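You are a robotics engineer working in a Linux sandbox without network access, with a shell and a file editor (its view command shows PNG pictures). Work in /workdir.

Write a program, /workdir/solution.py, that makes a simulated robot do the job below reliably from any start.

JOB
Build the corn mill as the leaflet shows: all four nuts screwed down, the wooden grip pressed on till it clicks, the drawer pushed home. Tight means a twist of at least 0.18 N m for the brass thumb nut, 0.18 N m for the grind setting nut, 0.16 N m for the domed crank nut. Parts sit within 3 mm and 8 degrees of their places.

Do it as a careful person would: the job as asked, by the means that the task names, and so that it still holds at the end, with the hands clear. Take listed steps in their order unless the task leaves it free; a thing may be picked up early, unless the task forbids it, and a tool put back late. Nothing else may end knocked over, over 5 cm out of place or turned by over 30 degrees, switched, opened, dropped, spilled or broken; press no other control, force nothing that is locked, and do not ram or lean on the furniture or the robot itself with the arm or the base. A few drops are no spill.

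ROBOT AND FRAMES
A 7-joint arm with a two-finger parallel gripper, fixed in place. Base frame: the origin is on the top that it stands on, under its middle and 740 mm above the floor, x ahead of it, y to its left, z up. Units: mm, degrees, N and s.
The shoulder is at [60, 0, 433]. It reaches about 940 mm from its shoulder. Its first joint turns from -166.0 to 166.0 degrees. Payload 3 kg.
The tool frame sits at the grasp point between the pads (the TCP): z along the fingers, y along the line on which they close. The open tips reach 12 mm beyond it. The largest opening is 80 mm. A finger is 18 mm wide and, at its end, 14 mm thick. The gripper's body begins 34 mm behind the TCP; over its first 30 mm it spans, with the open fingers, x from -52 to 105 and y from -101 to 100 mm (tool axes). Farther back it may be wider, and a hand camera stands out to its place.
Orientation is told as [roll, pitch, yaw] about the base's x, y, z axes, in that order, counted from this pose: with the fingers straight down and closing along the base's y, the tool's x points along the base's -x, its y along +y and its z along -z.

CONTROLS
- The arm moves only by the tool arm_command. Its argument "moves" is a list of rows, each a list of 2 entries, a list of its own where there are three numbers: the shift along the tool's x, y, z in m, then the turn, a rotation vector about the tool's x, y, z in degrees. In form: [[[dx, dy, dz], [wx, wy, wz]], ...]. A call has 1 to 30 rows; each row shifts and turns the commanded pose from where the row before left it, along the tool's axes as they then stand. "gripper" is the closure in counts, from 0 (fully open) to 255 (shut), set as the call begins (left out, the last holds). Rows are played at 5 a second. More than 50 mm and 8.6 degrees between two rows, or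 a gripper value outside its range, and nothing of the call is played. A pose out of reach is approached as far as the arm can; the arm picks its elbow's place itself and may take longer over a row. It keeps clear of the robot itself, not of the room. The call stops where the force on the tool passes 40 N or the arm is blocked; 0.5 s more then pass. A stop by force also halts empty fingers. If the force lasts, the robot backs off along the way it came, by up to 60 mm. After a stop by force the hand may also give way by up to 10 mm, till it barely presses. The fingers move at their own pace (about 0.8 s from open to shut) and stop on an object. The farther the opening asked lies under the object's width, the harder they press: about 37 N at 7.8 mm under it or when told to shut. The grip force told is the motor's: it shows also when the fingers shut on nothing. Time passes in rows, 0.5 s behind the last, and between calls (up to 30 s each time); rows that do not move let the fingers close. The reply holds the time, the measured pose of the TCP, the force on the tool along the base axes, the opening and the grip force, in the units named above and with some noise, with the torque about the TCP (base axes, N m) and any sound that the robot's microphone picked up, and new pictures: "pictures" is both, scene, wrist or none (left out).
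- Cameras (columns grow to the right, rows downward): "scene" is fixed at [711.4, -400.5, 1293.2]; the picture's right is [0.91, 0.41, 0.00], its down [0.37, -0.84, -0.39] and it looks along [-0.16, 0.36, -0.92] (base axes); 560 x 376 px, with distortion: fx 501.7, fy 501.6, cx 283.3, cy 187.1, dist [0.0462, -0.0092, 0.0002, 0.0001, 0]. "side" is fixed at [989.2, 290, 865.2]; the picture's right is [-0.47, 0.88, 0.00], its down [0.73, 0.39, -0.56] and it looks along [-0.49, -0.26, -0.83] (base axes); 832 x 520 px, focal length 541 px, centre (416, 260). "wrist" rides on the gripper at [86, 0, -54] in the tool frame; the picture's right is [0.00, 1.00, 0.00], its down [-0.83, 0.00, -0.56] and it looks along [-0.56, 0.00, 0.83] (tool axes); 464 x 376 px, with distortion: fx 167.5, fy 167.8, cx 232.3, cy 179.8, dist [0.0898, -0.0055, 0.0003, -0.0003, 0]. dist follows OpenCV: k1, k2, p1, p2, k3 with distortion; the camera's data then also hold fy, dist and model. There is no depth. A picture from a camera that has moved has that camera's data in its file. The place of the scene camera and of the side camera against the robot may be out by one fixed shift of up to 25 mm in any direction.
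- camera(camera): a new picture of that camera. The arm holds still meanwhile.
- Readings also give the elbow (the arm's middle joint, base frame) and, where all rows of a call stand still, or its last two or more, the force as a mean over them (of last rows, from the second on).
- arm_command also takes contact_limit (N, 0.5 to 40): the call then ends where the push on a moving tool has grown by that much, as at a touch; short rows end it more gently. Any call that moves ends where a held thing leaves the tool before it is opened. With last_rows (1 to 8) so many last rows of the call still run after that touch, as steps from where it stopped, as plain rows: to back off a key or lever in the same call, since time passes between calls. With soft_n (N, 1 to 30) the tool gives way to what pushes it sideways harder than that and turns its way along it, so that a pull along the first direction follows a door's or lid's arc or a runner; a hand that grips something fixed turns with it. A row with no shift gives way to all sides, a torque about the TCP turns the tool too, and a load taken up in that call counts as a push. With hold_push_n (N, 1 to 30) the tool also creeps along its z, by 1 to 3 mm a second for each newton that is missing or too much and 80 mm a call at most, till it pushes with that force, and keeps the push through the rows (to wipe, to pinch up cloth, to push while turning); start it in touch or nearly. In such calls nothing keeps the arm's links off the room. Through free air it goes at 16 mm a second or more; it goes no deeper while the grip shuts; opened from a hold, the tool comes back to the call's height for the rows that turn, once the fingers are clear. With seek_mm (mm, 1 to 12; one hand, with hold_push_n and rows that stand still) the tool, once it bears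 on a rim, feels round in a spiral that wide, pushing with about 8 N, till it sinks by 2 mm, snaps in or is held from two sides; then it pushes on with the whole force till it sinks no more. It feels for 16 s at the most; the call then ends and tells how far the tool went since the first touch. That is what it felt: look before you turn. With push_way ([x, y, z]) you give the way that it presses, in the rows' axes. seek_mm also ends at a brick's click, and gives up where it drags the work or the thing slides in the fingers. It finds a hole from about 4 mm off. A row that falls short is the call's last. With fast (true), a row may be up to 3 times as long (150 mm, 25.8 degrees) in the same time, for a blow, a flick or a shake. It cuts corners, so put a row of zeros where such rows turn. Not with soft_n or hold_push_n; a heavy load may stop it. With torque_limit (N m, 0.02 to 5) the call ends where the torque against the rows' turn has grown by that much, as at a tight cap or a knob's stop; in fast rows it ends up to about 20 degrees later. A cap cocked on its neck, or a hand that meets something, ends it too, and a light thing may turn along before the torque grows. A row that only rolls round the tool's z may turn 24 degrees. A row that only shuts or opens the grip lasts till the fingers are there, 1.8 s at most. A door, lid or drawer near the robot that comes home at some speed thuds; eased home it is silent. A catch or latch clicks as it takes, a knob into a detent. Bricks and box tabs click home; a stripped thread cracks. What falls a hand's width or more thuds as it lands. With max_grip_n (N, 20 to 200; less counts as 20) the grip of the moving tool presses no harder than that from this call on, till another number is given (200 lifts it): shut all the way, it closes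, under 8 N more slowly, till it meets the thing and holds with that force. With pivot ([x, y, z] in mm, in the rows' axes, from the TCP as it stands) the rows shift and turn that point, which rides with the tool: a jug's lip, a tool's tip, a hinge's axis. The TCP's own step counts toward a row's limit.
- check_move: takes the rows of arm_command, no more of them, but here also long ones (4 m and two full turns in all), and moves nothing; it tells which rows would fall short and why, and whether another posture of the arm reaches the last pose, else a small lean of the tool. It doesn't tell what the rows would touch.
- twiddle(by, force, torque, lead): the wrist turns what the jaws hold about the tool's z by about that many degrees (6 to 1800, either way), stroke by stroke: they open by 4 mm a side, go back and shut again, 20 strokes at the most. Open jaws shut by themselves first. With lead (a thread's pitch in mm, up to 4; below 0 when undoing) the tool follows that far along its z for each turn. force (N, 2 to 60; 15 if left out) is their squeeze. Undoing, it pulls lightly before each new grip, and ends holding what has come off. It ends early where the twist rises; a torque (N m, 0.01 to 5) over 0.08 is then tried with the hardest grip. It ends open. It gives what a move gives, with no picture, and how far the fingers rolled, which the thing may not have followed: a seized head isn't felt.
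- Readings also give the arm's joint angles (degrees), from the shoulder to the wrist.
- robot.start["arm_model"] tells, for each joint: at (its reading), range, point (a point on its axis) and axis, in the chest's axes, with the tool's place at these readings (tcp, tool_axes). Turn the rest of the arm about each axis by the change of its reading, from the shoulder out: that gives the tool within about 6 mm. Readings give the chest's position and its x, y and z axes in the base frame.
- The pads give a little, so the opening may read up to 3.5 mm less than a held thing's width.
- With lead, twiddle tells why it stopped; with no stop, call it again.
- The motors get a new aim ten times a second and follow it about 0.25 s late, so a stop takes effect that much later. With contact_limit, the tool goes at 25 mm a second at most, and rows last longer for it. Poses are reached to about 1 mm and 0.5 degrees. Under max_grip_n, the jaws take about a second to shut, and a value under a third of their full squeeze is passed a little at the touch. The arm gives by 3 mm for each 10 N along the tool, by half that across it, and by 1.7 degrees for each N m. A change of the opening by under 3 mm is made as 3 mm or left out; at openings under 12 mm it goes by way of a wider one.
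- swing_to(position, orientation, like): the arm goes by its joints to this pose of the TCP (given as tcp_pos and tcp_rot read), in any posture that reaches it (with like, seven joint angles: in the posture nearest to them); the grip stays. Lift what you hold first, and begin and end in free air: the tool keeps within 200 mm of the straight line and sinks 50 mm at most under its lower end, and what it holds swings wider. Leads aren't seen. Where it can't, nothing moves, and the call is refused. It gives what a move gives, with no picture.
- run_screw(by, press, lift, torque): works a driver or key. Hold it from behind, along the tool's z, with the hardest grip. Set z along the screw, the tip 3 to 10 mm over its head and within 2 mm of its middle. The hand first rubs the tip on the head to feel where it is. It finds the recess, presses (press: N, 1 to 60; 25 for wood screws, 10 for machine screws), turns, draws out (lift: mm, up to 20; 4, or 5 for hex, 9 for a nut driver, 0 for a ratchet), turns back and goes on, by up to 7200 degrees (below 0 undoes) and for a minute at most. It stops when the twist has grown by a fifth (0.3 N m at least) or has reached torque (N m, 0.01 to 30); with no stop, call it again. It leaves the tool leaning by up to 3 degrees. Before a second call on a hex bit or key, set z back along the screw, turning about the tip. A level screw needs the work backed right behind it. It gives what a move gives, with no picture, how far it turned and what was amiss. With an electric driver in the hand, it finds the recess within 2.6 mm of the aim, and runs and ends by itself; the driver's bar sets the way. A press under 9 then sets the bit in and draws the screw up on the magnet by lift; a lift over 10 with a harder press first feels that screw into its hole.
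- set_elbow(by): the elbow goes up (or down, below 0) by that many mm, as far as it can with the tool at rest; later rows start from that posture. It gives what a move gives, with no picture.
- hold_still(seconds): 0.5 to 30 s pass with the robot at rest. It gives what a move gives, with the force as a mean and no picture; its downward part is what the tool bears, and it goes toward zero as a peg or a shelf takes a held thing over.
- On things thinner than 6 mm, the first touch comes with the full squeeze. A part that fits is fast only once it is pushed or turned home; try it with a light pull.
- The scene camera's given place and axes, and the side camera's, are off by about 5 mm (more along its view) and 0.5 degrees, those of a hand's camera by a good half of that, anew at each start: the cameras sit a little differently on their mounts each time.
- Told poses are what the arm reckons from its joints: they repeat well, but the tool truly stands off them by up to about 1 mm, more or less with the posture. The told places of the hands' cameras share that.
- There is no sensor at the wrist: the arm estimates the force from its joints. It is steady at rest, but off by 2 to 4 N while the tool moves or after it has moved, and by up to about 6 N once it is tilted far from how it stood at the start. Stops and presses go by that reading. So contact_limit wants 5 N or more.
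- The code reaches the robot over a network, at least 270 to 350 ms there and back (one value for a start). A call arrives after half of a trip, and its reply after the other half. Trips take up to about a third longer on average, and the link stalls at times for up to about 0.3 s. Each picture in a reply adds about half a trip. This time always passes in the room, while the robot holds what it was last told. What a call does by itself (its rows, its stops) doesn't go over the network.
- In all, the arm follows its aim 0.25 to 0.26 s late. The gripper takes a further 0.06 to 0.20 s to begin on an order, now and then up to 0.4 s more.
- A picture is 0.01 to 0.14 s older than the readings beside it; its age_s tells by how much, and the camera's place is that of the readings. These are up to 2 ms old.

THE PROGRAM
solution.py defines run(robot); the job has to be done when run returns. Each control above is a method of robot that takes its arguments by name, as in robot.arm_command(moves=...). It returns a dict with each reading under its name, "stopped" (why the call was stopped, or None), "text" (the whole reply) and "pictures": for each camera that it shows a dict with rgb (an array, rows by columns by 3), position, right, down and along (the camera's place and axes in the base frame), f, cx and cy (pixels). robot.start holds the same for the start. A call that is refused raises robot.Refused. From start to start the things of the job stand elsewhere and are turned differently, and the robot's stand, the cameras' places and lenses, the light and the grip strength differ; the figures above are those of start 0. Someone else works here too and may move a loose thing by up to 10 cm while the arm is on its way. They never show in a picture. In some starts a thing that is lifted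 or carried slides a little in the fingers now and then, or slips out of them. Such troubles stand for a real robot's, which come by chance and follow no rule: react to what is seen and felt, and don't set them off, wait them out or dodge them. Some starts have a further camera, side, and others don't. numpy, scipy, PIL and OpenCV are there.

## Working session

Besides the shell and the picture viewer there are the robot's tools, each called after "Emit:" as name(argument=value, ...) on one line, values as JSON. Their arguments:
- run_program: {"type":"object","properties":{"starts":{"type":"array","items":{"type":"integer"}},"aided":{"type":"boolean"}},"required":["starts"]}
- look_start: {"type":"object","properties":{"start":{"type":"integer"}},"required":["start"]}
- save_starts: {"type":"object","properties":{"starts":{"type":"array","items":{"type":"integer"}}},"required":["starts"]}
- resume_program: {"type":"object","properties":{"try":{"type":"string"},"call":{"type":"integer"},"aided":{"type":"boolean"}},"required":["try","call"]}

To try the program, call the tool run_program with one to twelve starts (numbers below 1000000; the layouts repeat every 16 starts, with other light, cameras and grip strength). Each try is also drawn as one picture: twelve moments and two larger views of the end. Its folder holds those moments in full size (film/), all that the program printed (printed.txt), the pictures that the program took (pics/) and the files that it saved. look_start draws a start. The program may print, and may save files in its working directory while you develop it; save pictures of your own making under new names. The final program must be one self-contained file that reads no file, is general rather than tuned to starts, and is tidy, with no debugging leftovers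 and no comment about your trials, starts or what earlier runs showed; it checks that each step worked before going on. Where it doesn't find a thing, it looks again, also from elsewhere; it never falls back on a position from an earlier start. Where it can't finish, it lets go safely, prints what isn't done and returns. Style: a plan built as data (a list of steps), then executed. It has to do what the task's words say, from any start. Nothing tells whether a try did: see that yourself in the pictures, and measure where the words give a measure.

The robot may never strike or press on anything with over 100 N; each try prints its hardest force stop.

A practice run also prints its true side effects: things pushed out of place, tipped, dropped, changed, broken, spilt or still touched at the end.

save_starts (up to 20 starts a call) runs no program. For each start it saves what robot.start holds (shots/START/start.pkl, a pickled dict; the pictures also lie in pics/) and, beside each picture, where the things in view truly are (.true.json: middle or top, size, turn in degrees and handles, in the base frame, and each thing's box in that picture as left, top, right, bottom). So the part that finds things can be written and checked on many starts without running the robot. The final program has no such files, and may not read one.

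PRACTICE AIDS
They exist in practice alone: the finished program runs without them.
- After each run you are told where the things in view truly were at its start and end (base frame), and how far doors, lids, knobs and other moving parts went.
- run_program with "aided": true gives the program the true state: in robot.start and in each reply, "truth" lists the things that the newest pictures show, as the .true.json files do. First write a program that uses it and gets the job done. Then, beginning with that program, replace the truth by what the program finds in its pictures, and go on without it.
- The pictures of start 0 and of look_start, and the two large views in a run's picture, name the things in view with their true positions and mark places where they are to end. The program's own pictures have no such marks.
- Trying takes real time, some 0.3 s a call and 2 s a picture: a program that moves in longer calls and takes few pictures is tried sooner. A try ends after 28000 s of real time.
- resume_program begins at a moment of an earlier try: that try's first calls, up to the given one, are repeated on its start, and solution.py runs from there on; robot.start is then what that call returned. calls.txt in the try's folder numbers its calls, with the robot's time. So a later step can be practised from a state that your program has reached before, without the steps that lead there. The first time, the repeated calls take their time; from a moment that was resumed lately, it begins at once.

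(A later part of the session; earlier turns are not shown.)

```bash
cd /workdir; cat src/g_hold.py src/h_job.py
```

```text
# ---------------------------------------------------------------- ways to hold the parts

PITCHES = (0, 15, -15, 30, -30, 42, 52)
CARRY_HEIGHT = 66.0  # clears all that stands loose on the table
LEEWAY = 16.0
STAND_OFF = 70.0


@dataclass(frozen=True, eq=False)
class Hold:
    tool: np.ndarray  # the tool's pose in the part's frame
    width: float  # what the jaws read when they hold it
    cant: float = 0.0  # how far the hand leans across a wall, which the part follows as the jaws shut
    margin: float = 3.0  # how much room the hand leaves round itself
    give: float = 3.0  # how far the jaws' reading may be off the width

    @property
    def opening(self):
        return round(self.width + 7 + 2 * self.margin)

    def grasp(self, place):
        return place @ self.tool @ pose(roll=self.cant)


def holds_across(width, height, x=0.0, yaws=range(0, 360, 30)):
    """Holds that take a part between the jaws, with the finger tips just above its foot at the lowest."""
    def lowest(pitch):
        return 1.5 + 12.5 * np.cos(np.radians(pitch)) + 9.5 * np.sin(np.radians(abs(pitch)))
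    return [Hold(hand((x, 0, max(height, lowest(pitch))), yaw, pitch), width) for yaw in yaws for pitch in PITCHES]


HOLDS = {
    DRAWER: [Hold(hand((side * 41.2, 20, 39), 90), 4.5, cant)
             for side in (-1, 1) for cant in (0, -8, 8, -14, 14, -20, 20, -28, 28)],
    SPRING: holds_across(17, 0),
    RING: holds_across(52, 24, yaws=range(30, 360, 60)),
    CONE: holds_across(17, 52),
    HOPPER: [Hold(pose(yaw=turn) @ hand((44.6, 0, 43), yaw), 3.0) for turn in range(0, 360, 30) for yaw in (90, 270)],
    THUMB_NUT: holds_across(24.5, 16),
    GRIND_NUT: holds_across(40, 0),
    CRANK: holds_across(13.5, 0, 24, (0, 180)),
    DOMED_NUT: holds_across(23, 0),
    GRIP: holds_across(27.5, 28),
}
WAIST_HEIGHTS = {SPRING: 8, CONE: 42, THUMB_NUT: 11, GRIND_NUT: 9.5, DOMED_NUT: 10, GRIP: 25}
CORES = {kind: [(0, 0, height)] for kind, height in WAIST_HEIGHTS.items()} | {
    RING: [(0, 0, 12)], CONE: [(0, 0, 25), (0, 0, 45)], CRANK: [(x, 0, 5.4) for x in range(0, 105, 26)]}
SLANTS = np.array([hand((0, 0, 0), 0, pitch, roll) for pitch in range(-48, 61, 3) for roll in (0, -14, 14, -28, 28)])


def waists(part):
    """Frames in a part along whose y axis the jaws can shut on it, with its widths there."""
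    if part.kind is RING:
        return [(pose(z=12, yaw=yaw), 52 if yaw % 60 else 59) for yaw in range(0, 360, 30)]
    if part.kind is CRANK:
        return [(pose(x, 0, 5.4, roll=roll), 8 if roll % 180 else 13.5) for x in (50, 30, 75) for roll in range(0, 360, 90)]
    level = np.degrees(np.arctan2(part.place[2, 1], part.place[2, 0]))
    return [(pose(z=WAIST_HEIGHTS[part.kind], yaw=level + yaw), HOLDS[part.kind][0].width)
            for yaw in range(0, 360, 15) if part.kind in WAIST_HEIGHTS]


def most_upright(kind, hold):
    """How the hand sets a part down as upright as the floor lets it, as (cost, the tool's pose over the floor)."""
    ups, held = SLANTS[:, 2, :3], inverse(hold.tool)
    palm, tips, foot = (-(points @ ups.T).min(axis=0) for points in
                        (PALM.corners, fingers(hold.opening).corners, apply(held, kind.shape.corners)))
    heights = np.max([palm + 3.1, tips + 1, foot], axis=0)
    cosines = np.abs(ups @ held[:3, 2]) if kind.two_faced else ups @ held[:3, 2]
    leans, tilts = np.degrees(np.arccos(np.clip([cosines, -ups[:, 2]], -1, 1)))
    costs = 6 * np.maximum(leans, 5) + tilts + (heights - foot) ** 2
    return costs.min(), raised(SLANTS[costs.argmin()], heights[costs.argmin()])


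def off_floor(tool, width, part):
    """The tool's pose, raised as far as the open fingers need to clear what the part lies on."""
    tips = apply(tool, fingers(round(width + 13)).corners)[:, 2].min()
    return raised(tool, max(part.kind.foot(part.place) + 2 - tips, 0))


def tip_holds(part):
    """(cost, hold, pose over the floor) triples that take a part with the finger tips and stand it up."""
    for (frame, width), pitch in product(waists(part), range(0, 360, 4)):
        tool = backed(part.place @ frame @ pose(pitch=pitch), 5)
        if tilt(tool) < 58 and abs(tool[2, 1]) < 0.45:
            hold = Hold(inverse(part.place) @ off_floor(tool, width, part), width)
            cost, slant = most_upright(part.kind, hold)
            yield cost + strain(tool), hold, slant


def rough_holds(part):
    """Triples like those of tip_holds that only get a part out of a tight corner, as it lies and from any side."""
    points = apply(part.place, part.kind.shape.cloud)
    for centre, yaw, aside in product(apply(part.place, CORES[part.kind]), range(0, 360, 10), (0, -6, 6)):
        frame = pose(*centre, yaw) @ pose(x=aside)
        local = apply(inverse(frame), points)
        span = local[np.abs(local[:, 0]) < 12, 1]
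        width, middle = np.ptp(span), (span.min() + span.max()) / 2
        for pitch in range(-24, 57, 8) if width < HOLDS[part.kind][0].width + 14 else ():
            tool = off_floor(backed(frame @ hand((0, middle, 0), 0, pitch), 7), width, part)
            hold = Hold(inverse(part.place) @ tool, width, margin=0.5, give=width - 5)
            slant = pose(*-centre[:2], -part.kind.foot(part.place)) @ tool
            yield 4 * abs(aside) + 2 * width + strain(tool), hold, slant


def way_out(tool, opening, points, direction, margin=3.0):
    """How far the hand must go in that direction to be clear of the points."""
    return max(PALM.way_out(tool, points, direction, margin), fingers(opening).way_out(tool, points, direction, margin / 3))


def can_enter(tool, opening, points, margin=3.0):
    """Whether the hand can come down to its stand-off, and go in from there."""
    return (apply(tool, PALM.corners)[:, 2].min() > BOARD + margin
            and way_out(tool, opening, points, -tool[:3, 2], margin) == 0
            and way_out(backed(tool, STAND_OFF), opening, points, UP) == 0)


def hand_bodies(tool, opening):
    return [(PALM, tool), (fingers(opening), tool)]


def rise_over(bodies, points):
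    """How far the bodies must rise to clear the points with leeway."""
    return max(shape.way_out(place, points, UP, LEEWAY) for shape, place in bodies)


def carry_path(start, end, opening, kind, held, points):
    """The way that takes a held part from one pose to just over another, no higher than it need be."""
    path, heights = [start, *arc_path(start, end, 10, 2.5)], []
    for tool in path:
        tool = raised(tool, CARRY_HEIGHT - kind.foot(tool @ held))
        heights.append(tool[2, 3] + rise_over([*hand_bodies(tool, opening), (kind.shape, tool @ held)], points))
    heights = np.minimum(np.maximum.accumulate(heights), np.maximum.accumulate(heights[::-1])[::-1])
    apart = np.abs(np.subtract.outer(*2 * [np.arange(len(path))]))
    heights = (heights - 20 * np.maximum(apart - 1, 0)).max(axis=1)
    path = [raised(tool, height - tool[2, 3]) for tool, height in zip(path, heights)]
    return line_path(start, path[0], 40) + thinned(path)


def thinned(path):
    """The poses of a fine path that make long rows."""
    kept = path[:1]
    for tool, following in zip(path, path[1:]):
        step = untwist(inverse(kept[-1]) @ following)
        if np.linalg.norm(step[:3]) > 46 or np.linalg.norm(step[3:]) > 8:
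            kept.append(tool)
    return kept[1:] + path[-1:]


# ---------------------------------------------------------------- handling parts

def easiest_first(options):
    return sorted(options, key=lambda option: option[0])


def spread_out(options, count=16):
    """The first options whose holds differ from each other by 10 degrees or more."""
    kept = []
    for option in options:
        if all(np.linalg.norm(untwist(inverse(other[1].tool) @ option[1].tool)[3:]) > 10 for other in kept):
            kept.append(option)
        if len(kept) == count:
            break
    return kept


class Job:
    """The robot at its work: takes parts, brings them to the mill and lets them go.

    A target is the pose at which a part is to be let go, in the mill's frame."""

    def __init__(self, robot):
        self.arm = Arm(robot)
        self.bench = Bench(self.arm)
        self.part = self.hold = self.held = self.source = None

    def on_mill(self, place):
        return self.bench.mill.place @ place

    def from_mill(self, place):
        return inverse(self.bench.mill.place) @ place

    def tool_for(self, target):
        return self.on_mill(target) @ inverse(self.held)

    def held_place(self):
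        return self.from_mill(self.arm.tool @ self.held)

    def is_holding(self):
        return self.part is not None and self.arm.opening > 0.5 * self.hold.width

    def fitted_at(self, step):
        parts = [part for part in self.bench.parts if part.kind is step.kind and part.fitted]
        return min(parts, key=lambda part: gap(part.place, self.on_mill(step.seat)))

    def ways_to_seat(self, part, step):
        """(cost, hold, target) options with room for the hand, both where the part lies and at its seat."""
        round_part, round_seat = (self.bench.cloud(place, part) for place in (part.place, self.on_mill(step.seat)))
        options, falls = [], {}
        for hold in HOLDS[part.kind]:
            grasp, ways = hold.grasp(part.place), []
            for turn in np.arange(0, 360, part.kind.period or 30) if can_enter(grasp, hold.opening, round_part) else ():
                seat = step.seat @ pose(yaw=turn)
                tool = self.on_mill(seat) @ hold.tool
                key = (tool.round(1) + 0.0).tobytes()
                if key not in falls:
                    falls[key] = way_out(tool, hold.opening, round_seat, UP)
                if falls[key] <= step.fall:
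                    cost = strain(grasp) + strain(tool) + step.fall_cost * falls[key]
                    ways.append((cost, hold, raised(seat, falls[key])))
            options += easiest_first(ways)[:2]
        return options

    def ways_to_bare_spot(self, part, holds):
        """(cost, hold, target) options that bring a part to a bare spot by one of the holds."""
        kind, points, options = part.kind, self.bench.cloud(part.place, part, reach=FAR), []
        fitting = ((cost, hold, slant) for cost, hold, slant in easiest_first(holds)
                   if can_enter(hold.grasp(part.place), hold.opening, points, hold.margin))
        for cost, hold, slant in spread_out(fitting):
            tools = sorted((spot @ pose(yaw=yaw) @ slant for spot in self.bench.spots for yaw in range(0, 360, 45)),
                           key=strain)
            free = (tool for tool in tools if kind.shape.way_out(tool @ inverse(hold.tool), points, UP, 8) == 0
                    and can_enter(tool, hold.opening, points))
            options += [(cost + strain(tool), hold, self.from_mill(tool @ inverse(hold.tool))) for tool in islice(free, 3)]
        return options

    def choose(self, part, options):
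        """The hold and the target of the easiest option that is within the arm's reach, if there is one."""
        arm, points, barred = self.arm, self.bench.cloud(part.place, part, reach=FAR), set()
        for cost, hold, target in easiest_first(options):
            grasp, end = hold.grasp(part.place), self.on_mill(target) @ hold.tool
            way_in = route(arm.aim, backed(grasp, STAND_OFF)), [backed(grasp, -4), raised(grasp, 18)]
            if hold in barred or not arm.reaches(*way_in):
                barred.add(hold)
            elif arm.reaches(*way_in, carry_path(grasp, end, hold.opening, part.kind, inverse(hold.tool), points), [end]):
                note("hold", len(options), len(barred), round(cost), to_polar(grasp).round(), hold.cant, "to", to_polar(end).round(), show(target))
                return hold, target
        return None

    def take(self, part, hold):
        arm, bench = self.arm, self.bench
        part.views = part.views[:3 * part.stray]
        for go, way in ((arm.travel, STAND_OFF), (arm.go, 32)):
            go(backed(hold.grasp(part.place), way), gripper=closure(hold.opening))
            bench.sight(part)
        if part.stray and not part.kind.period:
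            _, place = bench.make_out(part)
            if abs(lean(place) - lean(part.place)) > 30:
                part.place, part.views = place, part.views[::-1]
                raise Trouble(f"the {part.kind.name} lies otherwise than it seemed to")
        grasp = hold.grasp(part.place)
        arm.line(grasp, 4, rest=1, contact_limit=8)
        if np.linalg.norm(arm.tool[:3, 3] - grasp[:3, 3]) < 4:
            arm.jaws(0)
        if abs(arm.opening - hold.width) > hold.give:
            arm.jaws(hold.opening)
            part.lost = part.stray = True
            raise Trouble(f"the jaws did not get hold of the {part.kind.name}")
        self.part, self.hold, arm.snapped = part, replace(hold, width=arm.opening), False
        self.held = inverse(arm.tool @ pose(roll=-hold.cant)) @ part.place
        self.held[1, 3] = inverse(hold.tool)[1, 3]
        self.source = self.held_place()
        note("held", arm.opening, change(inverse(hold.tool), self.held))
        roofed = way_out(grasp, hold.opening, bench.cloud(grasp, part), UP) > 5
        arm.move(line_path(arm.aim, backed(arm.aim, STAND_OFF) if roofed else raised(arm.aim, 18), 6))

    def fetch(self, step):
        """Takes a part for the step, after standing it up where it lies badly; returns its target."""
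        for _ in range(5):
            part = self.bench.loose(step.kind)
            self.arm.unwind()
            is_ready = lean(part.place) < (35 if part.kind.period >= 180 else 8)
            choice = is_ready and self.choose(part, self.ways_to_seat(part, step))
            if choice:
                self.take(part, choice[0])
                return choice[1]
            choice = part.kind in CORES and (self.choose(part, self.ways_to_bare_spot(part, tip_holds(part)))
                                             or self.choose(part, self.ways_to_bare_spot(part, rough_holds(part))))
            if not choice:
                break
            self.take(part, choice[0])
            self.set_down(choice[1])
        part.lost = part.stray = True
        raise Trouble(f"the hand cannot get at the {part.kind.name}")

    def carry(self, target):
        """Brings the held part to just over the target."""
        arm, part = self.arm, self.part
        points = self.bench.cloud(part.place, part, reach=FAR)
        path = carry_path(arm.aim, self.tool_for(target), self.hold.opening, part.kind, self.held, points)
        probe(self, path)
        if self.is_holding():
            arm.follow(path + path[-1:])
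            arm.aim = arm.tool
        if gap(arm.tool, path[-1]) > 10:
            raise Trouble(f"the {part.kind.name} {'did not get there' if self.is_holding() else 'slipped out'}")

    def sight_held(self):
        """Measures the mill, and how the part sits in the fingers, which it may have slid down in."""
        part, kind = self.part, self.part.kind
        part.place = self.arm.tool @ self.held
        view = self.bench.look()
        slack = kind.slack(2, 2, 3, 2) if kind.period >= 180 else kind.slack(0.3, 2, 0, 0.3)
        support, place = hunt_along([view], kind.shape, part.place, -UP, slack)
        note("in hand", round(support, 2), change(part.place, place), versus(part), versus(Part(part.kind, place)))
        if support > 0.35:
            part.place, self.held = place, inverse(self.arm.tool) @ place
        self.bench.sight_mill(view)

    def align(self, target):
        """Brings the held part right over the target, at the height that the hand has."""
        self.sight_held()
        tool = self.tool_for(target)
        self.arm.move(line_path(self.arm.aim, raised(tool, self.arm.aim[2, 3] - tool[2, 3]), 4, 2))

    def lower(self, height):
        """Lowers the held part till it bears or has that height; tells whether it has."""
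        if self.is_holding():
            self.arm.line(raised(self.arm.aim, min(height - self.held_place()[2, 3], 0)), 2, contact_limit=6)
        note("lower", show(self.held_place()), versus(Part(self.part.kind, self.arm.tool @ self.held)))
        return self.held_place()[2, 3] < height + 3 or not self.is_holding()

    def let_go(self):
        arm, part, self.part = self.arm, self.part, None
        part.place = arm.tool @ self.held
        arm.jaws(self.hold.opening)
        arm.go(backed(arm.aim, STAND_OFF), tolerance=40)
        return part

    def set_down(self, target):
        """Sets the held part down off the mill, and sees how it comes to lie."""
        self.carry(target)
        tool = self.tool_for(target)
        self.arm.go(raised(tool, 20))
        self.arm.line(tool, 2, contact_limit=6)
        self.bench.examine(self.let_go())

    def recover(self):
        """Frees the hand after trouble, and brings it up clear of everything."""
        arm = self.arm
        arm.follow([arm.aim] * 3)
        if self.is_holding():
            self.set_down(self.source)
        elif self.part is not None:
            self.part.lost = self.part.stray = True
            self.part = None
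        elif arm.tool[2, 3] < CROSSING_HEIGHT - 40:
            arm.line(backed(arm.aim, STAND_OFF), 5, contact_limit=15)
        arm.go(above(arm.aim), tolerance=FAR)

    def withdraw(self):
        """Leaves the hand empty and well above the work; a part still in it is first lowered till it bears."""
        if self.is_holding():
            self.lower(0)
            self.let_go()
        self.arm.go(raised(above(self.arm.aim), 60), tolerance=FAR)

    def sits(self, part, seat, axis=UP):
        """Looks at a part on the mill, in doubt from more sides; tells whether it is all the way on its seat."""
        arm, bench = self.arm, self.bench
        part.place, part.fitted = self.on_mill(seat), True
        yaw = bearing(arm.aim[:3, 3]) + to_polar(arm.aim)[3]
        arm.travel(hand([*part.place[:2, 3], 245], yaw) @ pose(x=70), tolerance=60, gripper=0)
        views = [bench.look()]
        bench.sight_mill(views[0])
        slack = np.r_[0.5 + 1.5 * np.abs(axis @ seat[:3, :3]), 1, 1, 1 if part.kind.period else 0]
        for least in (0.45, 0.38):
            support, place = hunt_along(views, part.kind.shape, part.place, bench.mill.place[:3, :3] @ axis, slack,
                                        bench.others(part))
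            off = untwist(inverse(part.place) @ place)
            note("seat", part.kind.name, round(support, 2), off.round(1), versus(part))
            if support > least and np.linalg.norm(off[:3]) < 3 and np.linalg.norm(off[3:]) < 7:
                return True
            if len(views) == 1:
                views += bench.close_views(part.place)
        return False
```

```bash
cd /workdir; cat src/i_steps.py; cat dev/dbg.py
```

```text
# ---------------------------------------------------------------- the steps

FRONT = np.array([0.0, -1.0, 0.0])
THREAD_TURNS = 6.1


def survey(job, step):
    job.bench.survey()


def leave_on_seat(job, step, target):
    """Lets the held part go, and counts it as loose again unless it then sits on its seat."""
    part = job.let_go()
    if not job.sits(part, raised(target, step.seat[2, 3] - target[2, 3]) @ pose(pitch=step.sag)):
        part.fitted = False
        job.bench.examine(part)
        raise Trouble(f"the {part.kind.name} does not sit on its seat")


def put_on(job, step):
    """Slides a part down over its pin, feeling for the way where it bears."""
    arm, target = job.arm, job.fetch(step)
    job.carry(target)
    job.align(target)
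    for _ in range(4):
        if job.lower(target[2, 3]):
            break
        arm.follow([arm.aim] * 3, hold_push_n=7, seek_mm=3, push_way=(-arm.aim[2, :3]).tolist())
    if job.is_holding() and job.held_place()[2, 3] > target[2, 3] + (16 if step.fall else 6):
        raise Trouble(f"the {step.kind.name} does not go down")
    leave_on_seat(job, step, target)


def put_on_studs(job, step):
    """Lowers the hopper over both studs; where it bears on one, it is lifted and tried again a little aside."""
    target = job.fetch(step)
    job.carry(target)
    job.align(target)
    job.lower(step.seat[2, 3] + 27)
    for x, y, yaw in ((0, 0, 0), (0, 0, 0), (0, 1, 0), (0, -1, 0), (1, 0, 0), (-1, 0, 0), (0, 0, 0.7), (0, 0, -0.7)):
        job.align(pose(x, y, 0, yaw) @ target)
        if job.lower(target[2, 3]):
            return leave_on_seat(job, step, target)
        job.arm.line(raised(job.arm.aim, max(step.seat[2, 3] + 27 - job.held_place()[2, 3], 4)), 3, contact_limit=15)
    raise Trouble("the hopper does not go over its studs")


def slide_in(job, step):
    """Sets the drawer's back end down on the mill's foot, and slides it in till the foot carries it."""
    arm = job.arm

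    def tool_for(y, z, dip=0.0):
        return job.tool_for(pose(0, y, z, roll=-dip))

    job.fetch(step)
    job.carry(pose(0, -225))
    job.align(pose(0, -215))
    arm.go(tool_for(-192, 22))
    job.sight_held()
    arm.line(tool_for(-190, 14.5, 1.7), 3, contact_limit=10)
    way = line_path(arm.aim, tool_for(-160, 14.5, 1.5), 2) + line_path(tool_for(-160, 14.5, 1.5), tool_for(-115, 13), 3)
    if job.is_holding():
        arm.follow(way, contact_limit=10)
    note("slid", show(job.held_place()))
    if job.held_place()[1, 3] < -135:
        arm.line(tool_for(-205, 16), 3, contact_limit=12)
        raise Trouble("the drawer does not go in")
    job.let_go().fitted = True


def push_home(job, step):
    """Pushes on the drawer's front, with a finger on each side of its knob."""
    arm = job.arm

    def tool_at(y, z=54):
        return job.on_mill(hand((0, y, z), 90, -10))

    arm.travel(tool_at(-170, 110), gripper=closure(40))
    arm.line(tool_at(-170), 5, contact_limit=10)
    for limit in (9, 9, 13):
        arm.line(tool_at(-78), 3, contact_limit=limit)
        note("pushed", job.from_mill(arm.tool)[:3, 3].round(1))
        if job.from_mill(arm.tool)[1, 3] > -86:
            break
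        arm.go(tool_at(job.from_mill(arm.tool)[1, 3] - 4))
    arm.move(line_path(arm.aim, tool_at(-150)) + line_path(tool_at(-150), tool_at(-150, 110)))
    if not job.sits(job.fitted_at(step), step.seat, FRONT):
        raise Trouble("the drawer is not home")


def widest_swing(points, place, opening):
    """How far the hand can turn a nut in one stroke without meeting anything, and the yaw to begin at."""
    best, swing = (0, 0), -5
    for spin in range(-100, 201, 5):
        yaw = bearing(place[:3, 3]) + spin
        swing = swing + 5 if can_enter(hand(place[:3, 3], yaw), opening + 5, points) else -5
        if best[0] < swing <= 235:
            best = swing, yaw
    return min(best[0], 180), best[1]


def screw_down(job, step):
    """Runs a nut down its thread stroke by stroke, then tightens it till the wrist feels the twist."""
    arm, part = job.arm, job.fitted_at(step)
    width, middle = HOLDS[step.kind][0].width, raised(step.seat, 15.5)
    opening, turns = round(width + 9), 0.0
    swing, yaw = widest_swing(job.bench.cloud(part.place, part), job.on_mill(middle), opening)
    note("swing", round(yaw - heading(job.bench.mill.place)) % 360, swing)
    if swing < 25:
        raise Trouble(f"the hand has no room to turn the {part.kind.name}")
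    arm.travel(backed(hand(job.on_mill(middle)[:3, 3], yaw), 40), gripper=closure(opening))
    job.bench.sight_mill(job.bench.look())
    start = hand(job.on_mill(middle)[:3, 3], yaw)
    arm.go(backed(start, 30))
    if not arm.line(start, 4, contact_limit=8):
        raise Trouble(f"the fingers met something on the way to the {part.kind.name}")
    while turns < THREAD_TURNS + 1:
        arm.follow(arm.rolling(swing, step.lead), gripper=255, torque_limit=0.25, max_grip_n=step.squeeze)
        resisted, angle = arm.reply["stopped"], wrap(heading(inverse(start) @ arm.tool) - 90) + 90
        back = arm.rolling(-angle, step.lead)
        arm.follow(back + line_path(back[-1], start), gripper=closure(opening), max_grip_n=200)
        turns += max(angle, 20) / 360
        if resisted and turns > THREAD_TURNS - 0.2:
            break
    note("run down after", round(turns, 1))
    tight = any(tighten(arm, start, torque) for torque in step.torques)
    arm.go(backed(arm.aim, 50))
    if not (job.sits(part, step.seat) and tight):
        raise Trouble(f"the {part.kind.name} is not {'down' if tight else 'tight'}")


def tighten(arm, start, torque):
    """Turns the nut between the jaws a little; tells whether it stood that torque."""
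    arm.go(start @ pose(yaw=5))
    return "rose to the torque" in arm.call("twiddle", by=28, force=60, torque=torque)["text"]


def over_crank(job, point, opening, *but):
    """The easiest upright pose of the hand at a point of the mill, with its jaws across the crank."""
    points = job.bench.cloud(job.on_mill(pose(*point)), *but)
    tools = [job.on_mill(hand(point, yaw, pitch)) for yaw in (270, 90) for pitch in (0, 15, -15, 30)]
    return min(tools, key=lambda tool: strain(tool) + 200 * (not can_enter(tool, opening, points)))


def straighten(job, step):
    """Brings the crank to the middle of its play, by pinching its end."""
    arm, part = job.arm, job.fitted_at(step)
    pinch = job.from_mill(over_crank(job, apply(step.seat, (CRANK_LENGTH, 0, 14)), 50, part))
    arm.travel(backed(job.on_mill(pinch), 45), gripper=closure(50))
    job.bench.sight_mill(job.bench.look())
    if arm.line(job.on_mill(pinch), 4, contact_limit=8):
        arm.follow([arm.aim] * 4, gripper=255)
        arm.jaws(50)
    arm.go(backed(arm.aim, 45))
    if not job.sits(part, step.seat):
        raise Trouble("the crank does not point to the back")


def press_on(job, step):
    """Presses on the grip's top with the shut fingers, harder each time, till it clicks."""
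    arm, part = job.arm, job.fitted_at(step)
    top = over_crank(job, apply(step.seat, (0, 0, 38.5 + 12)), 0, part)
    arm.travel(raised(top, 25), gripper=255)
    for limit in (18, 28, 35):
        if not arm.snapped:
            arm.line(raised(top, -16), 1, contact_limit=limit)
            note("pressed", arm.reply["wrist_force"], change(top, arm.tool))
            arm.go(raised(top, 15))
    if not (job.sits(part, step.seat) and arm.snapped):
        raise Trouble("the grip has not clicked")


@dataclass(frozen=True, eq=False)
class Step:
    name: str
    action: Callable
    kind: Kind = None
    seat: np.ndarray = None  # where the part is to be after the step, in the mill's frame
    fall: float = 0.0  # how far it may slide down by itself where the hand cannot follow
    fall_cost: float = 0.1
    sag: float = 0.0  # how far it tips by its own weight once it is let go
    lead: float = 1.0
    squeeze: float = 200.0
    torques: tuple = (0.25, 0.21, 0.21)  # tried in turn, since weak jaws slip on a small nut


PLAN = [
    Step("find the mill and its parts", survey),
    Step("slide the drawer in", slide_in, DRAWER, pose(0, -115, 12)),
    Step("push the drawer home", push_home, DRAWER, pose(0, -65.3, 12)),
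    Step("put the spring on the spindle", put_on, SPRING, pose(z=80), fall=75),
    Step("put the ring burr in its socket", put_on, RING, pose(z=80), fall=60, fall_cost=2.0),
    Step("put the cone burr on the spindle", put_on, CONE, pose(z=96), fall=20),
    Step("put the hopper on its studs", put_on_studs, HOPPER, pose(z=104), fall=17),
    Step("set the first thumb nut on its stud", put_on, THUMB_NUT, pose(STUD_X, 0, 115)),
    Step("screw the first thumb nut down", screw_down, THUMB_NUT, pose(STUD_X, 0, 109)),
    Step("set the second thumb nut on its stud", put_on, THUMB_NUT, pose(-STUD_X, 0, 115)),
    Step("screw the second thumb nut down", screw_down, THUMB_NUT, pose(-STUD_X, 0, 109)),
    Step("set the grind nut on the spindle", put_on, GRIND_NUT, pose(z=158)),
    Step("screw the grind nut down", screw_down, GRIND_NUT, pose(z=149.3), lead=1.5, squeeze=22),
    Step("put the crank on the square", put_on, CRANK, pose(z=168, yaw=90), sag=8),
    Step("set the domed nut on the spindle", put_on, DOMED_NUT, pose(z=184)),
    Step("screw the domed nut down", screw_down, DOMED_NUT, pose(z=178)),
    Step("straighten the crank", straighten, CRANK, pose(z=168, yaw=90)),
    Step("set the grip on the crank's pin", put_on, GRIP, pose(0, CRANK_LENGTH, 180)),
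    Step("press the grip on", press_on, GRIP, pose(0, CRANK_LENGTH, 177.5)),
]
ATTEMPTS = 7


def tries(job, name, action):
    """Runs an action; tells whether it went without trouble."""
    try:
        action()
        return True
    except (Trouble, job.arm.robot.Refused) as trouble:
        print(f"{name}: {trouble}")
        return False


def carry_out(job, step):
    """Does a step, beginning it anew after trouble; tells whether it got done."""
    for _ in range(ATTEMPTS):
        tries(job, "unwind the arm", job.arm.unwind)
        if tries(job, step.name, lambda: step.action(job, step)):
            return True
        if not any(tries(job, "free the hand", job.recover) for _ in range(3)):
            break
    return False


def run(robot):
    job = Job(robot)
    for number, step in enumerate(PLAN):
        begin(job, step)
        if not carry_out(job, step):
            print("Not done:", "; ".join(step.name for step in PLAN[number:]))
            break
    tries(job, "withdraw", job.withdraw)


# ---- dev only
import pickle as _pk, builtins as _bi, time as _time, traceback as _tb, base64 as _b64
_LOG=[]; _SPY=[None]; _JOB=[]
def note(*a):
    _LOG.append(' '.join(str(x.tolist() if isinstance(x,np.ndarray) else x) for x in a).replace(', ',','))
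def print(*a):
    note('PRINT',*a); s=_SPY[0]; s.states[100+s.n]=(s.n,_state(_JOB[0]))
    if a[0].startswith('Not'): _bi.print(a[0],a[1][:40])
class Spy:
    def __init__(s,robot):
        s.r=robot; s.start=robot.start; s.Refused=robot.Refused; s.log=[]; s.n=0; s.tag=''; s.truth=[]; s.last=robot.start; s.see(robot.start); s.states={}; s.log.append(('start',robot.start))
    def see(s,rep):
        for t in rep.get('truth') or []:
            old=[o for o in s.truth if o['name']==t['name']]
            if 'thumb' in t['name']:
                old=sorted(old,key=lambda o:np.linalg.norm(np.subtract(o['centre'],t['centre'])))
                old=old[:1] if old and np.linalg.norm(np.subtract(old[0]['centre'],t['centre']))<12 else []
            s.truth=[o for o in s.truth if not any(o is x for x in old)]+[dict(t,n=s.n)]
    def __getattr__(s,name):
        def f(**k):
            try: rep=getattr(s.r,name)(**k)
            except s.Refused as e: s.n+=1; note(f'#{s.n} {name} REFUSED',str(e)[:200]); s.log.append((s.tag,{})); raise
            s.n+=1; s.see(rep)
            opts=' '.join(f'{a}={np.round(b,2).tolist() if isinstance(b,list) else b}' for a,b in k.items() if a!='moves')
            if 'tcp_pos' in rep:
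                s.last=rep
                note(f"#{s.n} {name[:3]}{len(k.get('moves',[]))} {opts} t{rep['time_s']:.0f} p{rep['tcp_pos']} r{rep['tcp_rot']} F{rep['wrist_force']} M{rep['moment'][2]} w{rep['gripper_width']} g{rep['grasp_force']} j7 {rep['joint angles'][6]:.0f} ez{rep['elbow'][2]:.0f}"+_near(rep))
            else: note(f"#{s.n} {name} {opts}")
            known=('time_s','tcp_pos','tcp_rot','wrist_force','moment','gripper_width','grasp_force','joint','elbow','chest','stops so','taken','mean force')
            for l in rep['text'].split('\n'):
                if l and not l.startswith(known): note('     >',l[:200])
            s.log.append((s.tag,rep)); return rep
        return f
    def save(s): _pk.dump(s.log,open('log.pkl','wb')); _pk.dump(s.states,open('states.pkl','wb')); open('log.txt','w').write('\n'.join(_LOG)+'\n')
def show(T): return f"{T[:3,3].round(1).tolist()} yaw {heading(T):.1f} lean {lean(T):.1f}"
def change(A,B): return untwist(inverse(A)@B).round(1).tolist()
TRUE={'body':('corn mill body',(0,5)),'drawer':('meal drawer',(0,-44.5)),'spring':('burr spring',(0,0)),'ring burr':('ring burr',(0,0)),'cone burr':('cone burr',(0,0)),'hopper':('mill hopper',(0,0)),'thumb nut':('brass thumb nut',(0,0)),'grind nut':('grind setting nut',(0,0)),'crank':('mill crank',(-51.3,0)),'domed nut':('domed crank nut',(0,0)),'wooden grip':('wooden crank grip',(0,0))}
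def versus(part):
    s=_SPY[0]; n,off=TRUE[part.kind.name]
    T=[(pose(*t['centre'][:2],t['foot_top_z'][0],t['yaw'])@pose(*off),t) for t in (s.truth if s else []) if t['name']==n]
    if not T: return 'at '+show(part.place)
    P,t=min(T,key=lambda p:np.linalg.norm(p[0][:3,3]-part.place[:3,3])); d=P[:3,3]-part.place[:3,3]
    return f"TRUE{'' if t['n']==s.n else '(old)'}{d.round(1).tolist()}" + (f" y{wrap(heading(P)-heading(part.place),part.kind.period):.0f}" if part.kind.period else '') + (f" tilt{t['tilt']}" if t['tilt'] else '')
import random as _rn
DROPS={}; DROP_P=0; _RND=[]; _DROPPED={}
def probe(job,path):
    s=_SPY[0]; arm=job.arm
    if not _RND: _RND.append(_rn.Random(int(abs(s.start['tcp_pos'][1])*10)+SEED))
    rnd=_RND[0]
    if _DROPPED.get(s.tag) or rnd.random()>=DROP_P: _DROPPED[s.tag]=1; return
    _DROPPED[s.tag]=1; k=rnd.randrange(0,max(len(path)-2,1))
    if k and not arm.follow(path[:k]): return
    arm.follow(path[k:k+4],gripper=closure(job.hold.width+20)); arm.jaws(0)
    note('DROPPED',job.part.kind.name,k,len(path),(path[min(k+1,len(path)-1)]@job.held)[:3,3].round())
SEED=0
def _state(job):
    b=job.bench; return dict(mount=b.mount,parts=[(p.kind.name,p.place,p.fitted) for p in b.parts if not p.lost])
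def begin(job,step):
    _JOB[:]=[job]; s=_SPY[0]; s.tag=step.name; i=_FULL.index(step); s.states[i]=(s.n,_state(job)); note(f'== {i} {step.name} cpu{_time.process_time():.0f}')
    if job.bench.mill is None and RESUME:
        st=_pk.loads(_b64.b64decode(RESUME)); b=job.bench; b.mount=np.array(st['mount']); K={k.name:k for k in (*KIT,BODY,LEAFLET)}
        b.parts=[Part(K[n],np.array(p),f) for n,p,f in st['parts']]; b.mill=b.parts[0]
_run=run; _FULL=list(PLAN); RESUME=None; STEPS=None
def run(robot):
    s=_SPY[0]=Spy(robot); _pick_steps(robot)
    if STEPS is not None: PLAN[:]=[_FULL[i] for i in STEPS]
    try: _run(s); s.states[99]=(s.n,_state(_JOB[0]))
    except Exception as e:
        note(_tb.format_exc()); _bi.print('!',s.tag,repr(e)[:150])
        try: s.camera(camera='wrist')
        except Exception: pass
    finally: s.save()
BY_START={}
def _pick_steps(robot):
    global STEPS,DROP_P
    for k,v in BY_START.items():
        if np.allclose(k,robot.start['tcp_pos'],atol=1.0):
            STEPS=[x for x in v if isinstance(x,int)]; DROP_P=([x for x in v if isinstance(x,float)]+[DROP_P])[0]

def _near(rep):
    T=[t for t in rep.get('truth') or [] if t['name'] in [v[0] for v in TRUE.values()] and t['name']!='corn mill body']
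    if not T or not any(k in _SPY[0].tag for k in ('screw','straight','press')): return ''
    n=TRUE[{'thumb':'thumb nut','grind':'grind nut','domed':'domed nut','straight':'domed nut','press':'wooden grip'}[[k for k in ('thumb','grind','domed','straight','press') if k in _SPY[0].tag][0]]][0]
    C=[t for t in T if t['name']=='mill crank' and t['centre'][2]>100]; T=[t for t in T if t['name']==n]
    if not T: return ''
    t=min(T,key=lambda t:np.linalg.norm(np.subtract(t['centre'],rep['tcp_pos'])))
    return f" N z{t['foot_top_z'][0]:.0f} y{t['yaw']:.0f}"+(f" C y{C[0]['yaw']:.0f} t{C[0]['tilt']}" if C else '')
```

```bash
cd /workdir; rm -rf /tmp/src_v5; cp -r src /tmp/src_v5; ls runs | tail -30; du -sh runs; df -h . | tail -1; cat dev/ed.py; cat dev/g.sh; cat dev/h.sh; cat dev/nuts.py; cat dev/t7.py; cat dev/off.py
```

```text
018_start1
018_start11
018_start12
018_start14
018_start15
018_start2
018_start3
018_start4
018_start5
018_start7
018_start9
019_start0
019_start1
019_start12
019_start14
019_start5
019_start9
020_start101
020_start103
020_start105
020_start106
020_start107
020_start108
020_start110
020_start111
020_start96
020_start97
020_start98
020_start99
021_start101
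2.2G	runs
/dev/vda        252G  3.7G   78G   5% /
def edit(p,*pairs):
    p='/workdir/'+p; s=open(p).read()
    for a,b in pairs:
        assert s.count(a)==1,(p,a,s.count(a)); s=s.replace(a,b)
    open(p,'w').write(s)
def swap(p,a,b,new):
    p='/workdir/'+p; s=open(p).read(); i=s.index(a); j=s.index(b,i+1) if b else len(s); open(p,'w').write(s[:i]+new+s[j:])
#!/bin/bash
# g.sh run [from-step]
awk -v s="== ${2:-1} " 'index($0,s)==1{p=1} p' /workdir/runs/$1/log.txt | grep -E '^(==|make out|rummage|run down|hold|sight|held|in hand|bring|slid|pushed|lower|seek|seat|swing|turning|tight|pressed|PRINT|[A-Z][a-z]+|     > [^e])' | cut -c1-${3:-170} | uniq -c | sed 's/^ *1 //'
#!/bin/bash
# h.sh run step [width] : all moves of one step
awk -v s="== $2 " '/^== /{p=index($0,s)==1} p' /workdir/runs/$1/log.txt | grep -v -E '^landed|camera camera|check_move|every row' | sed -E 's/; the commanded pose.*//; s/ \(1 is at the shoulder\)//; s/the force on the tool changed by as much as was asked/contact/; s/np.float64//g' | cut -c1-${3:-170}
import glob,re,sys,numpy as np
for f in sorted(glob.glob(f'/workdir/runs/{sys.argv[1]}*/log.txt')):
    out=[]; T=open(f).read().split('\n== ')
    for blk in T:
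        if 'screw' not in blk.split('\n')[0]: continue
        L=[l for l in blk.split('\n') if ' N z' in l]; Y=lambda l:int(re.search(r' N z\d+ y(-?\d+)',l)[1])
        tw=[i for i,l in enumerate(L) if ' twi0' in l]
        if not tw: continue
        g=max(float(re.search(r' g([\d.]+) j7',l)[1]) for l in L)
        out.append(f"{(Y(L[1])-Y(L[tw[0]-1])+180)%360-180}->"+','.join(str((Y(L[1])-Y(L[i])+180)%360-180) for i in tw)+f" g{g:.0f}")
    print(f.split('start')[1][:4],' | '.join(out))
exec(open('/workdir/dev/off.py').read())
class S: n=0
for run in sys.argv[1:]:
    s=int(run.split('start')[1])%16; _SPY[0]=S(); S.truth=true_things(s); b=Bench(None)
    if run.startswith('010'):
        B,b.mount=pickle.load(open('cal010.pkl','rb'))[s]; V=[v.correct(b.mount) for v in views_of(run) if v.tag in('far','cal','near')]
    else:
        st=states_of(run)[1][1]; B,b.mount=st['parts'][0][1],st['mount']; V=[v.correct(b.mount) for v in views_of(run) if v.tag.startswith('find')][1:]
    b.mill=Part(BODY,B,True); b.parts=[b.mill]; b.find_leaflet(V); _LOG.clear(); t=time.time()
    b.take_stock(V); print(run,len(_LOG),f'{time.time()-t:.0f}s',[l[6:] for l in _LOG if float(l.split(' TRUE')[0].split()[-1])<.5 or np.abs(eval(l.split('TRUE')[1].split()[0])).max()>2.5],flush=True)
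import sys,glob,time,json,pickle; sys.path.insert(0,'/workdir/dev')
import cv2,numpy as np
exec(''.join(open(f).read() for f in sorted(glob.glob('/workdir/src/*.py')))+open('/workdir/dev/dbg.py').read())
import builtins; print=builtins.print
from util import stack,overlay
def toolpose(rep): r,p,y=rep['tcp_rot']; return hand(rep['tcp_pos'],y,p,r)
def views_of(run):
    L=pickle.load(open(f'/workdir/runs/{run}/log.pkl','rb')); out=[]; last=None
    for i,(t,r) in enumerate(L):
        if 'tcp_pos' in r: last=r
        if r.get('pictures') and 'wrist' in r['pictures'] and last and t!='start': v=View(r['pictures']['wrist'],toolpose(last),last['gripper_width']); v.tag=t; v.i=i; v.truth=r.get('truth'); out.append(v)
    return out
def states_of(run): return pickle.load(open(f'/workdir/runs/{run}/states.pkl','rb'))
def true_things(s):
    T={}
    for f in glob.glob(f'/workdir/shots/{s}/pics/*.true.json'):
        for t in json.load(open(f))['things']: T[(t['name'],tuple(t['centre']))]=dict(t,n=0)
    return list(T.values())
KINDS={k.name:k for k in (*KIT,BODY,LEAFLET)}
STARTS=[0,1,2,3,5,7,9,10,11,12,14,15]
def flush():
    print('\n'.join(_LOG)); _LOG.clear()
```

```bash
cd /workdir; cat dev/x5.py; ls runs/021*; for r in runs/021*; do echo $r; tail -60 $r/log.txt | cut -c1-170; break; done
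```

```text
def _run(robot):
    arm=Arm(robot); _JOB[:]=[]
    def nut():
        T=[t for t in arm.reply['truth'] if 'nut' in t['name']]
        return min(T,key=lambda t:np.linalg.norm(np.subtract(t['centre'],arm.tool[:3,3])))['yaw']
    def meas(tag):
        M=[]
        for _ in range(10): arm.read(robot.r.hold_still(seconds=0.5)); M.append(arm.reply['moment'][2])
        note('MEAS',tag,round(arm.reply['tcp_rot'][2],1),nut(),round(float(np.mean(M)),2),arm.opening)
    arm.follow([arm.aim]); meas('open'); arm.jaws(0); meas('shut')
    for d,n in ((-3,12),(3,24)):
        for i in range(n): arm.follow([arm.aim@pose(yaw=d)]); meas(d)
    arm.jaws(36); meas('open')
calls.txt
film
film.png
log.pkl
log.txt
pics
printed.txt
solution.py
states.pkl
runs/021_start101
MEAS -3 60.6 -165.0 0.2 24.8
#14 arm1  t743 p[490.3,-135.6,124.1] r[-0.1,-0.1,63.8] F[0.8,1.1,2.3] M0.18 w24.8 g26.9 j7 -66 ez687
MEAS -3 63.8 -161.0 0.19 24.8
#15 arm1  t758 p[490.3,-135.5,124.1] r[-0.1,-0.1,61.0] F[-1.0,-0.1,2.5] M0.15 w24.8 g26.7 j7 -64 ez688
MEAS 3 61.0 -164.0 0.17 24.8
#16 arm1  t773 p[490.2,-135.5,124.1] r[0.0,-0.1,57.8] F[0.1,1.5,2.1] M0.08 w24.8 g26.5 j7 -61 ez688
MEAS 3 57.8 -167.0 0.1 24.8
#17 arm1  t788 p[490.2,-135.5,124.1] r[-0.1,-0.1,54.9] F[0.1,1.6,1.3] M0.37 w24.8 g27.0 j7 -59 ez688
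MEAS 3 54.8 -170.0 0.3 24.8
#18 arm1  t802 p[490.1,-135.5,124.1] r[-0.1,-0.1,51.9] F[-1.1,0.6,2.0] M0.15 w24.8 g26.9 j7 -57 ez688
MEAS 3 51.7 -173.0 0.04 24.8
#19 arm1  t818 p[490.1,-135.4,124.0] r[-0.1,-0.2,49.1] F[-0.2,1.6,1.9] M0.27 w24.8 g27.0 j7 -55 ez688
MEAS 3 49.0 -176.0 0.2 24.8
#20 arm1  t832 p[490.1,-135.4,124.0] r[0.0,-0.2,46.2] F[-1.5,1.2,2.1] M0.26 w24.8 g26.6 j7 -52 ez688
MEAS 3 45.8 -179.0 0.1 24.8
#21 arm1  t847 p[490.0,-135.3,124.0] r[-0.1,-0.2,43.2] F[0.9,1.1,2.3] M0.26 w24.8 g27.0 j7 -50 ez688
MEAS 3 43.0 178.0 0.17 24.8
#22 arm1  t862 p[490.0,-135.3,124.0] r[0.0,-0.2,40.3] F[-1.1,1.1,2.4] M0.36 w24.8 g26.8 j7 -48 ez689
MEAS 3 39.9 176.0 0.18 24.8
#23 arm1  t877 p[490.0,-135.2,124.0] r[0.0,-0.2,37.3] F[-1.1,0.0,1.9] M0.6 w24.8 g27.5 j7 -46 ez689
MEAS 3 36.9 173.0 0.37 24.8
#24 arm1  t892 p[489.9,-135.2,124.0] r[-0.1,-0.2,34.3] F[0.0,0.7,2.8] M0.43 w24.8 g26.6 j7 -43 ez689
MEAS 3 34.0 170.0 0.27 24.8
#25 arm1  t907 p[489.9,-135.1,124.0] r[-0.1,-0.2,31.5] F[-0.2,0.1,3.0] M0.5 w24.8 g27.3 j7 -41 ez689
MEAS 3 31.1 168.0 0.33 24.8
#26 arm1  t922 p[490.1,-135.0,124.0] r[0.0,-0.2,28.5] F[0.3,1.7,2.7] M0.56 w24.8 g27.2 j7 -39 ez689
MEAS 3 28.1 166.0 0.4 24.8
#27 arm1  t936 p[489.9,-135.0,124.0] r[-0.1,-0.3,25.5] F[-0.4,0.4,2.9] M0.54 w25.1 g27.1 j7 -36 ez689
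MEAS 3 24.9 166.0 0.31 25.1
#28 arm1  t951 p[490.0,-134.9,124.0] r[0.0,-0.3,22.4] F[0.4,0.3,0.7] M0.38 w25.1 g27.3 j7 -34 ez689
MEAS 3 22.2 166.0 0.26 25.1
#29 arm1  t966 p[489.9,-134.9,124.0] r[0.0,-0.3,19.3] F[-0.2,1.3,1.8] M0.57 w25.4 g26.6 j7 -32 ez689
MEAS 3 18.9 165.0 0.35 25.4
#30 arm1  t981 p[490.0,-134.8,124.0] r[0.0,-0.3,16.2] F[1.1,1.1,2.4] M0.39 w25.4 g26.9 j7 -29 ez689
MEAS 3 16.0 165.0 0.27 25.4
#31 arm1  t996 p[490.0,-134.8,124.1] r[0.0,-0.3,13.2] F[0.3,0.6,2.5] M0.15 w25.4 g26.7 j7 -27 ez689
MEAS 3 12.9 165.0 0.02 25.4
#32 arm1  t1011 p[489.7,-134.8,124.1] r[0.0,-0.3,10.1] F[0.5,0.2,1.1] M0.27 w25.4 g27.3 j7 -25 ez690
MEAS 3 9.8 166.0 0.15 25.1
#33 arm1  t1026 p[490.1,-134.7,124.1] r[0.0,-0.4,6.9] F[0.0,0.3,2.1] M0.14 w25.1 g26.8 j7 -22 ez690
MEAS 3 6.6 167.0 0.02 25.1
#34 arm1  t1040 p[489.9,-134.7,124.1] r[0.0,-0.4,4.0] F[-0.3,-0.1,2.0] M0.27 w24.8 g27.2 j7 -20 ez690
MEAS 3 3.6 167.0 0.15 24.8
#35 arm1  t1055 p[489.9,-134.6,124.1] r[0.0,-0.4,1.2] F[-0.6,0.4,1.8] M0.47 w24.8 g26.7 j7 -18 ez690
MEAS 3 0.8 167.0 0.3 24.8
#36 arm1  t1070 p[490.0,-134.3,124.1] r[0.0,-0.4,-1.6] F[1.1,-0.1,2.3] M0.45 w24.8 g27.0 j7 -16 ez690
MEAS 3 -2.0 166.0 0.3 24.8
#37 arm1  t1084 p[490.0,-134.3,124.0] r[0.0,-0.4,-4.7] F[0.8,1.0,2.0] M0.4 w25.1 g27.2 j7 -13 ez690
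MEAS 3 -5.0 166.0 0.22 25.1
#38 arm1  t1100 p[490.0,-134.3,124.0] r[0.0,-0.1,-7.9] F[-0.7,0.7,0.9] M0.51 w25.1 g27.4 j7 -11 ez690
MEAS 3 -8.2 165.0 0.36 25.1
#39 arm1 gripper=140 t1114 p[489.9,-134.3,124.0] r[0.0,-0.1,-8.2] F[-0.6,0.4,1.0] M0.26 w36.3 g0.2 j7 -10 ez690
MEAS open -8.2 165.0 0.26 36.3
Traceback (most recent call last):
  File "solution.py",line 1822,in run
    try: _run(s); s.states[99]=(s.n,_state(_JOB[0]))
                                           ~~~~^^^
IndexError: list index out of range

#40 camera camera=wrist
```

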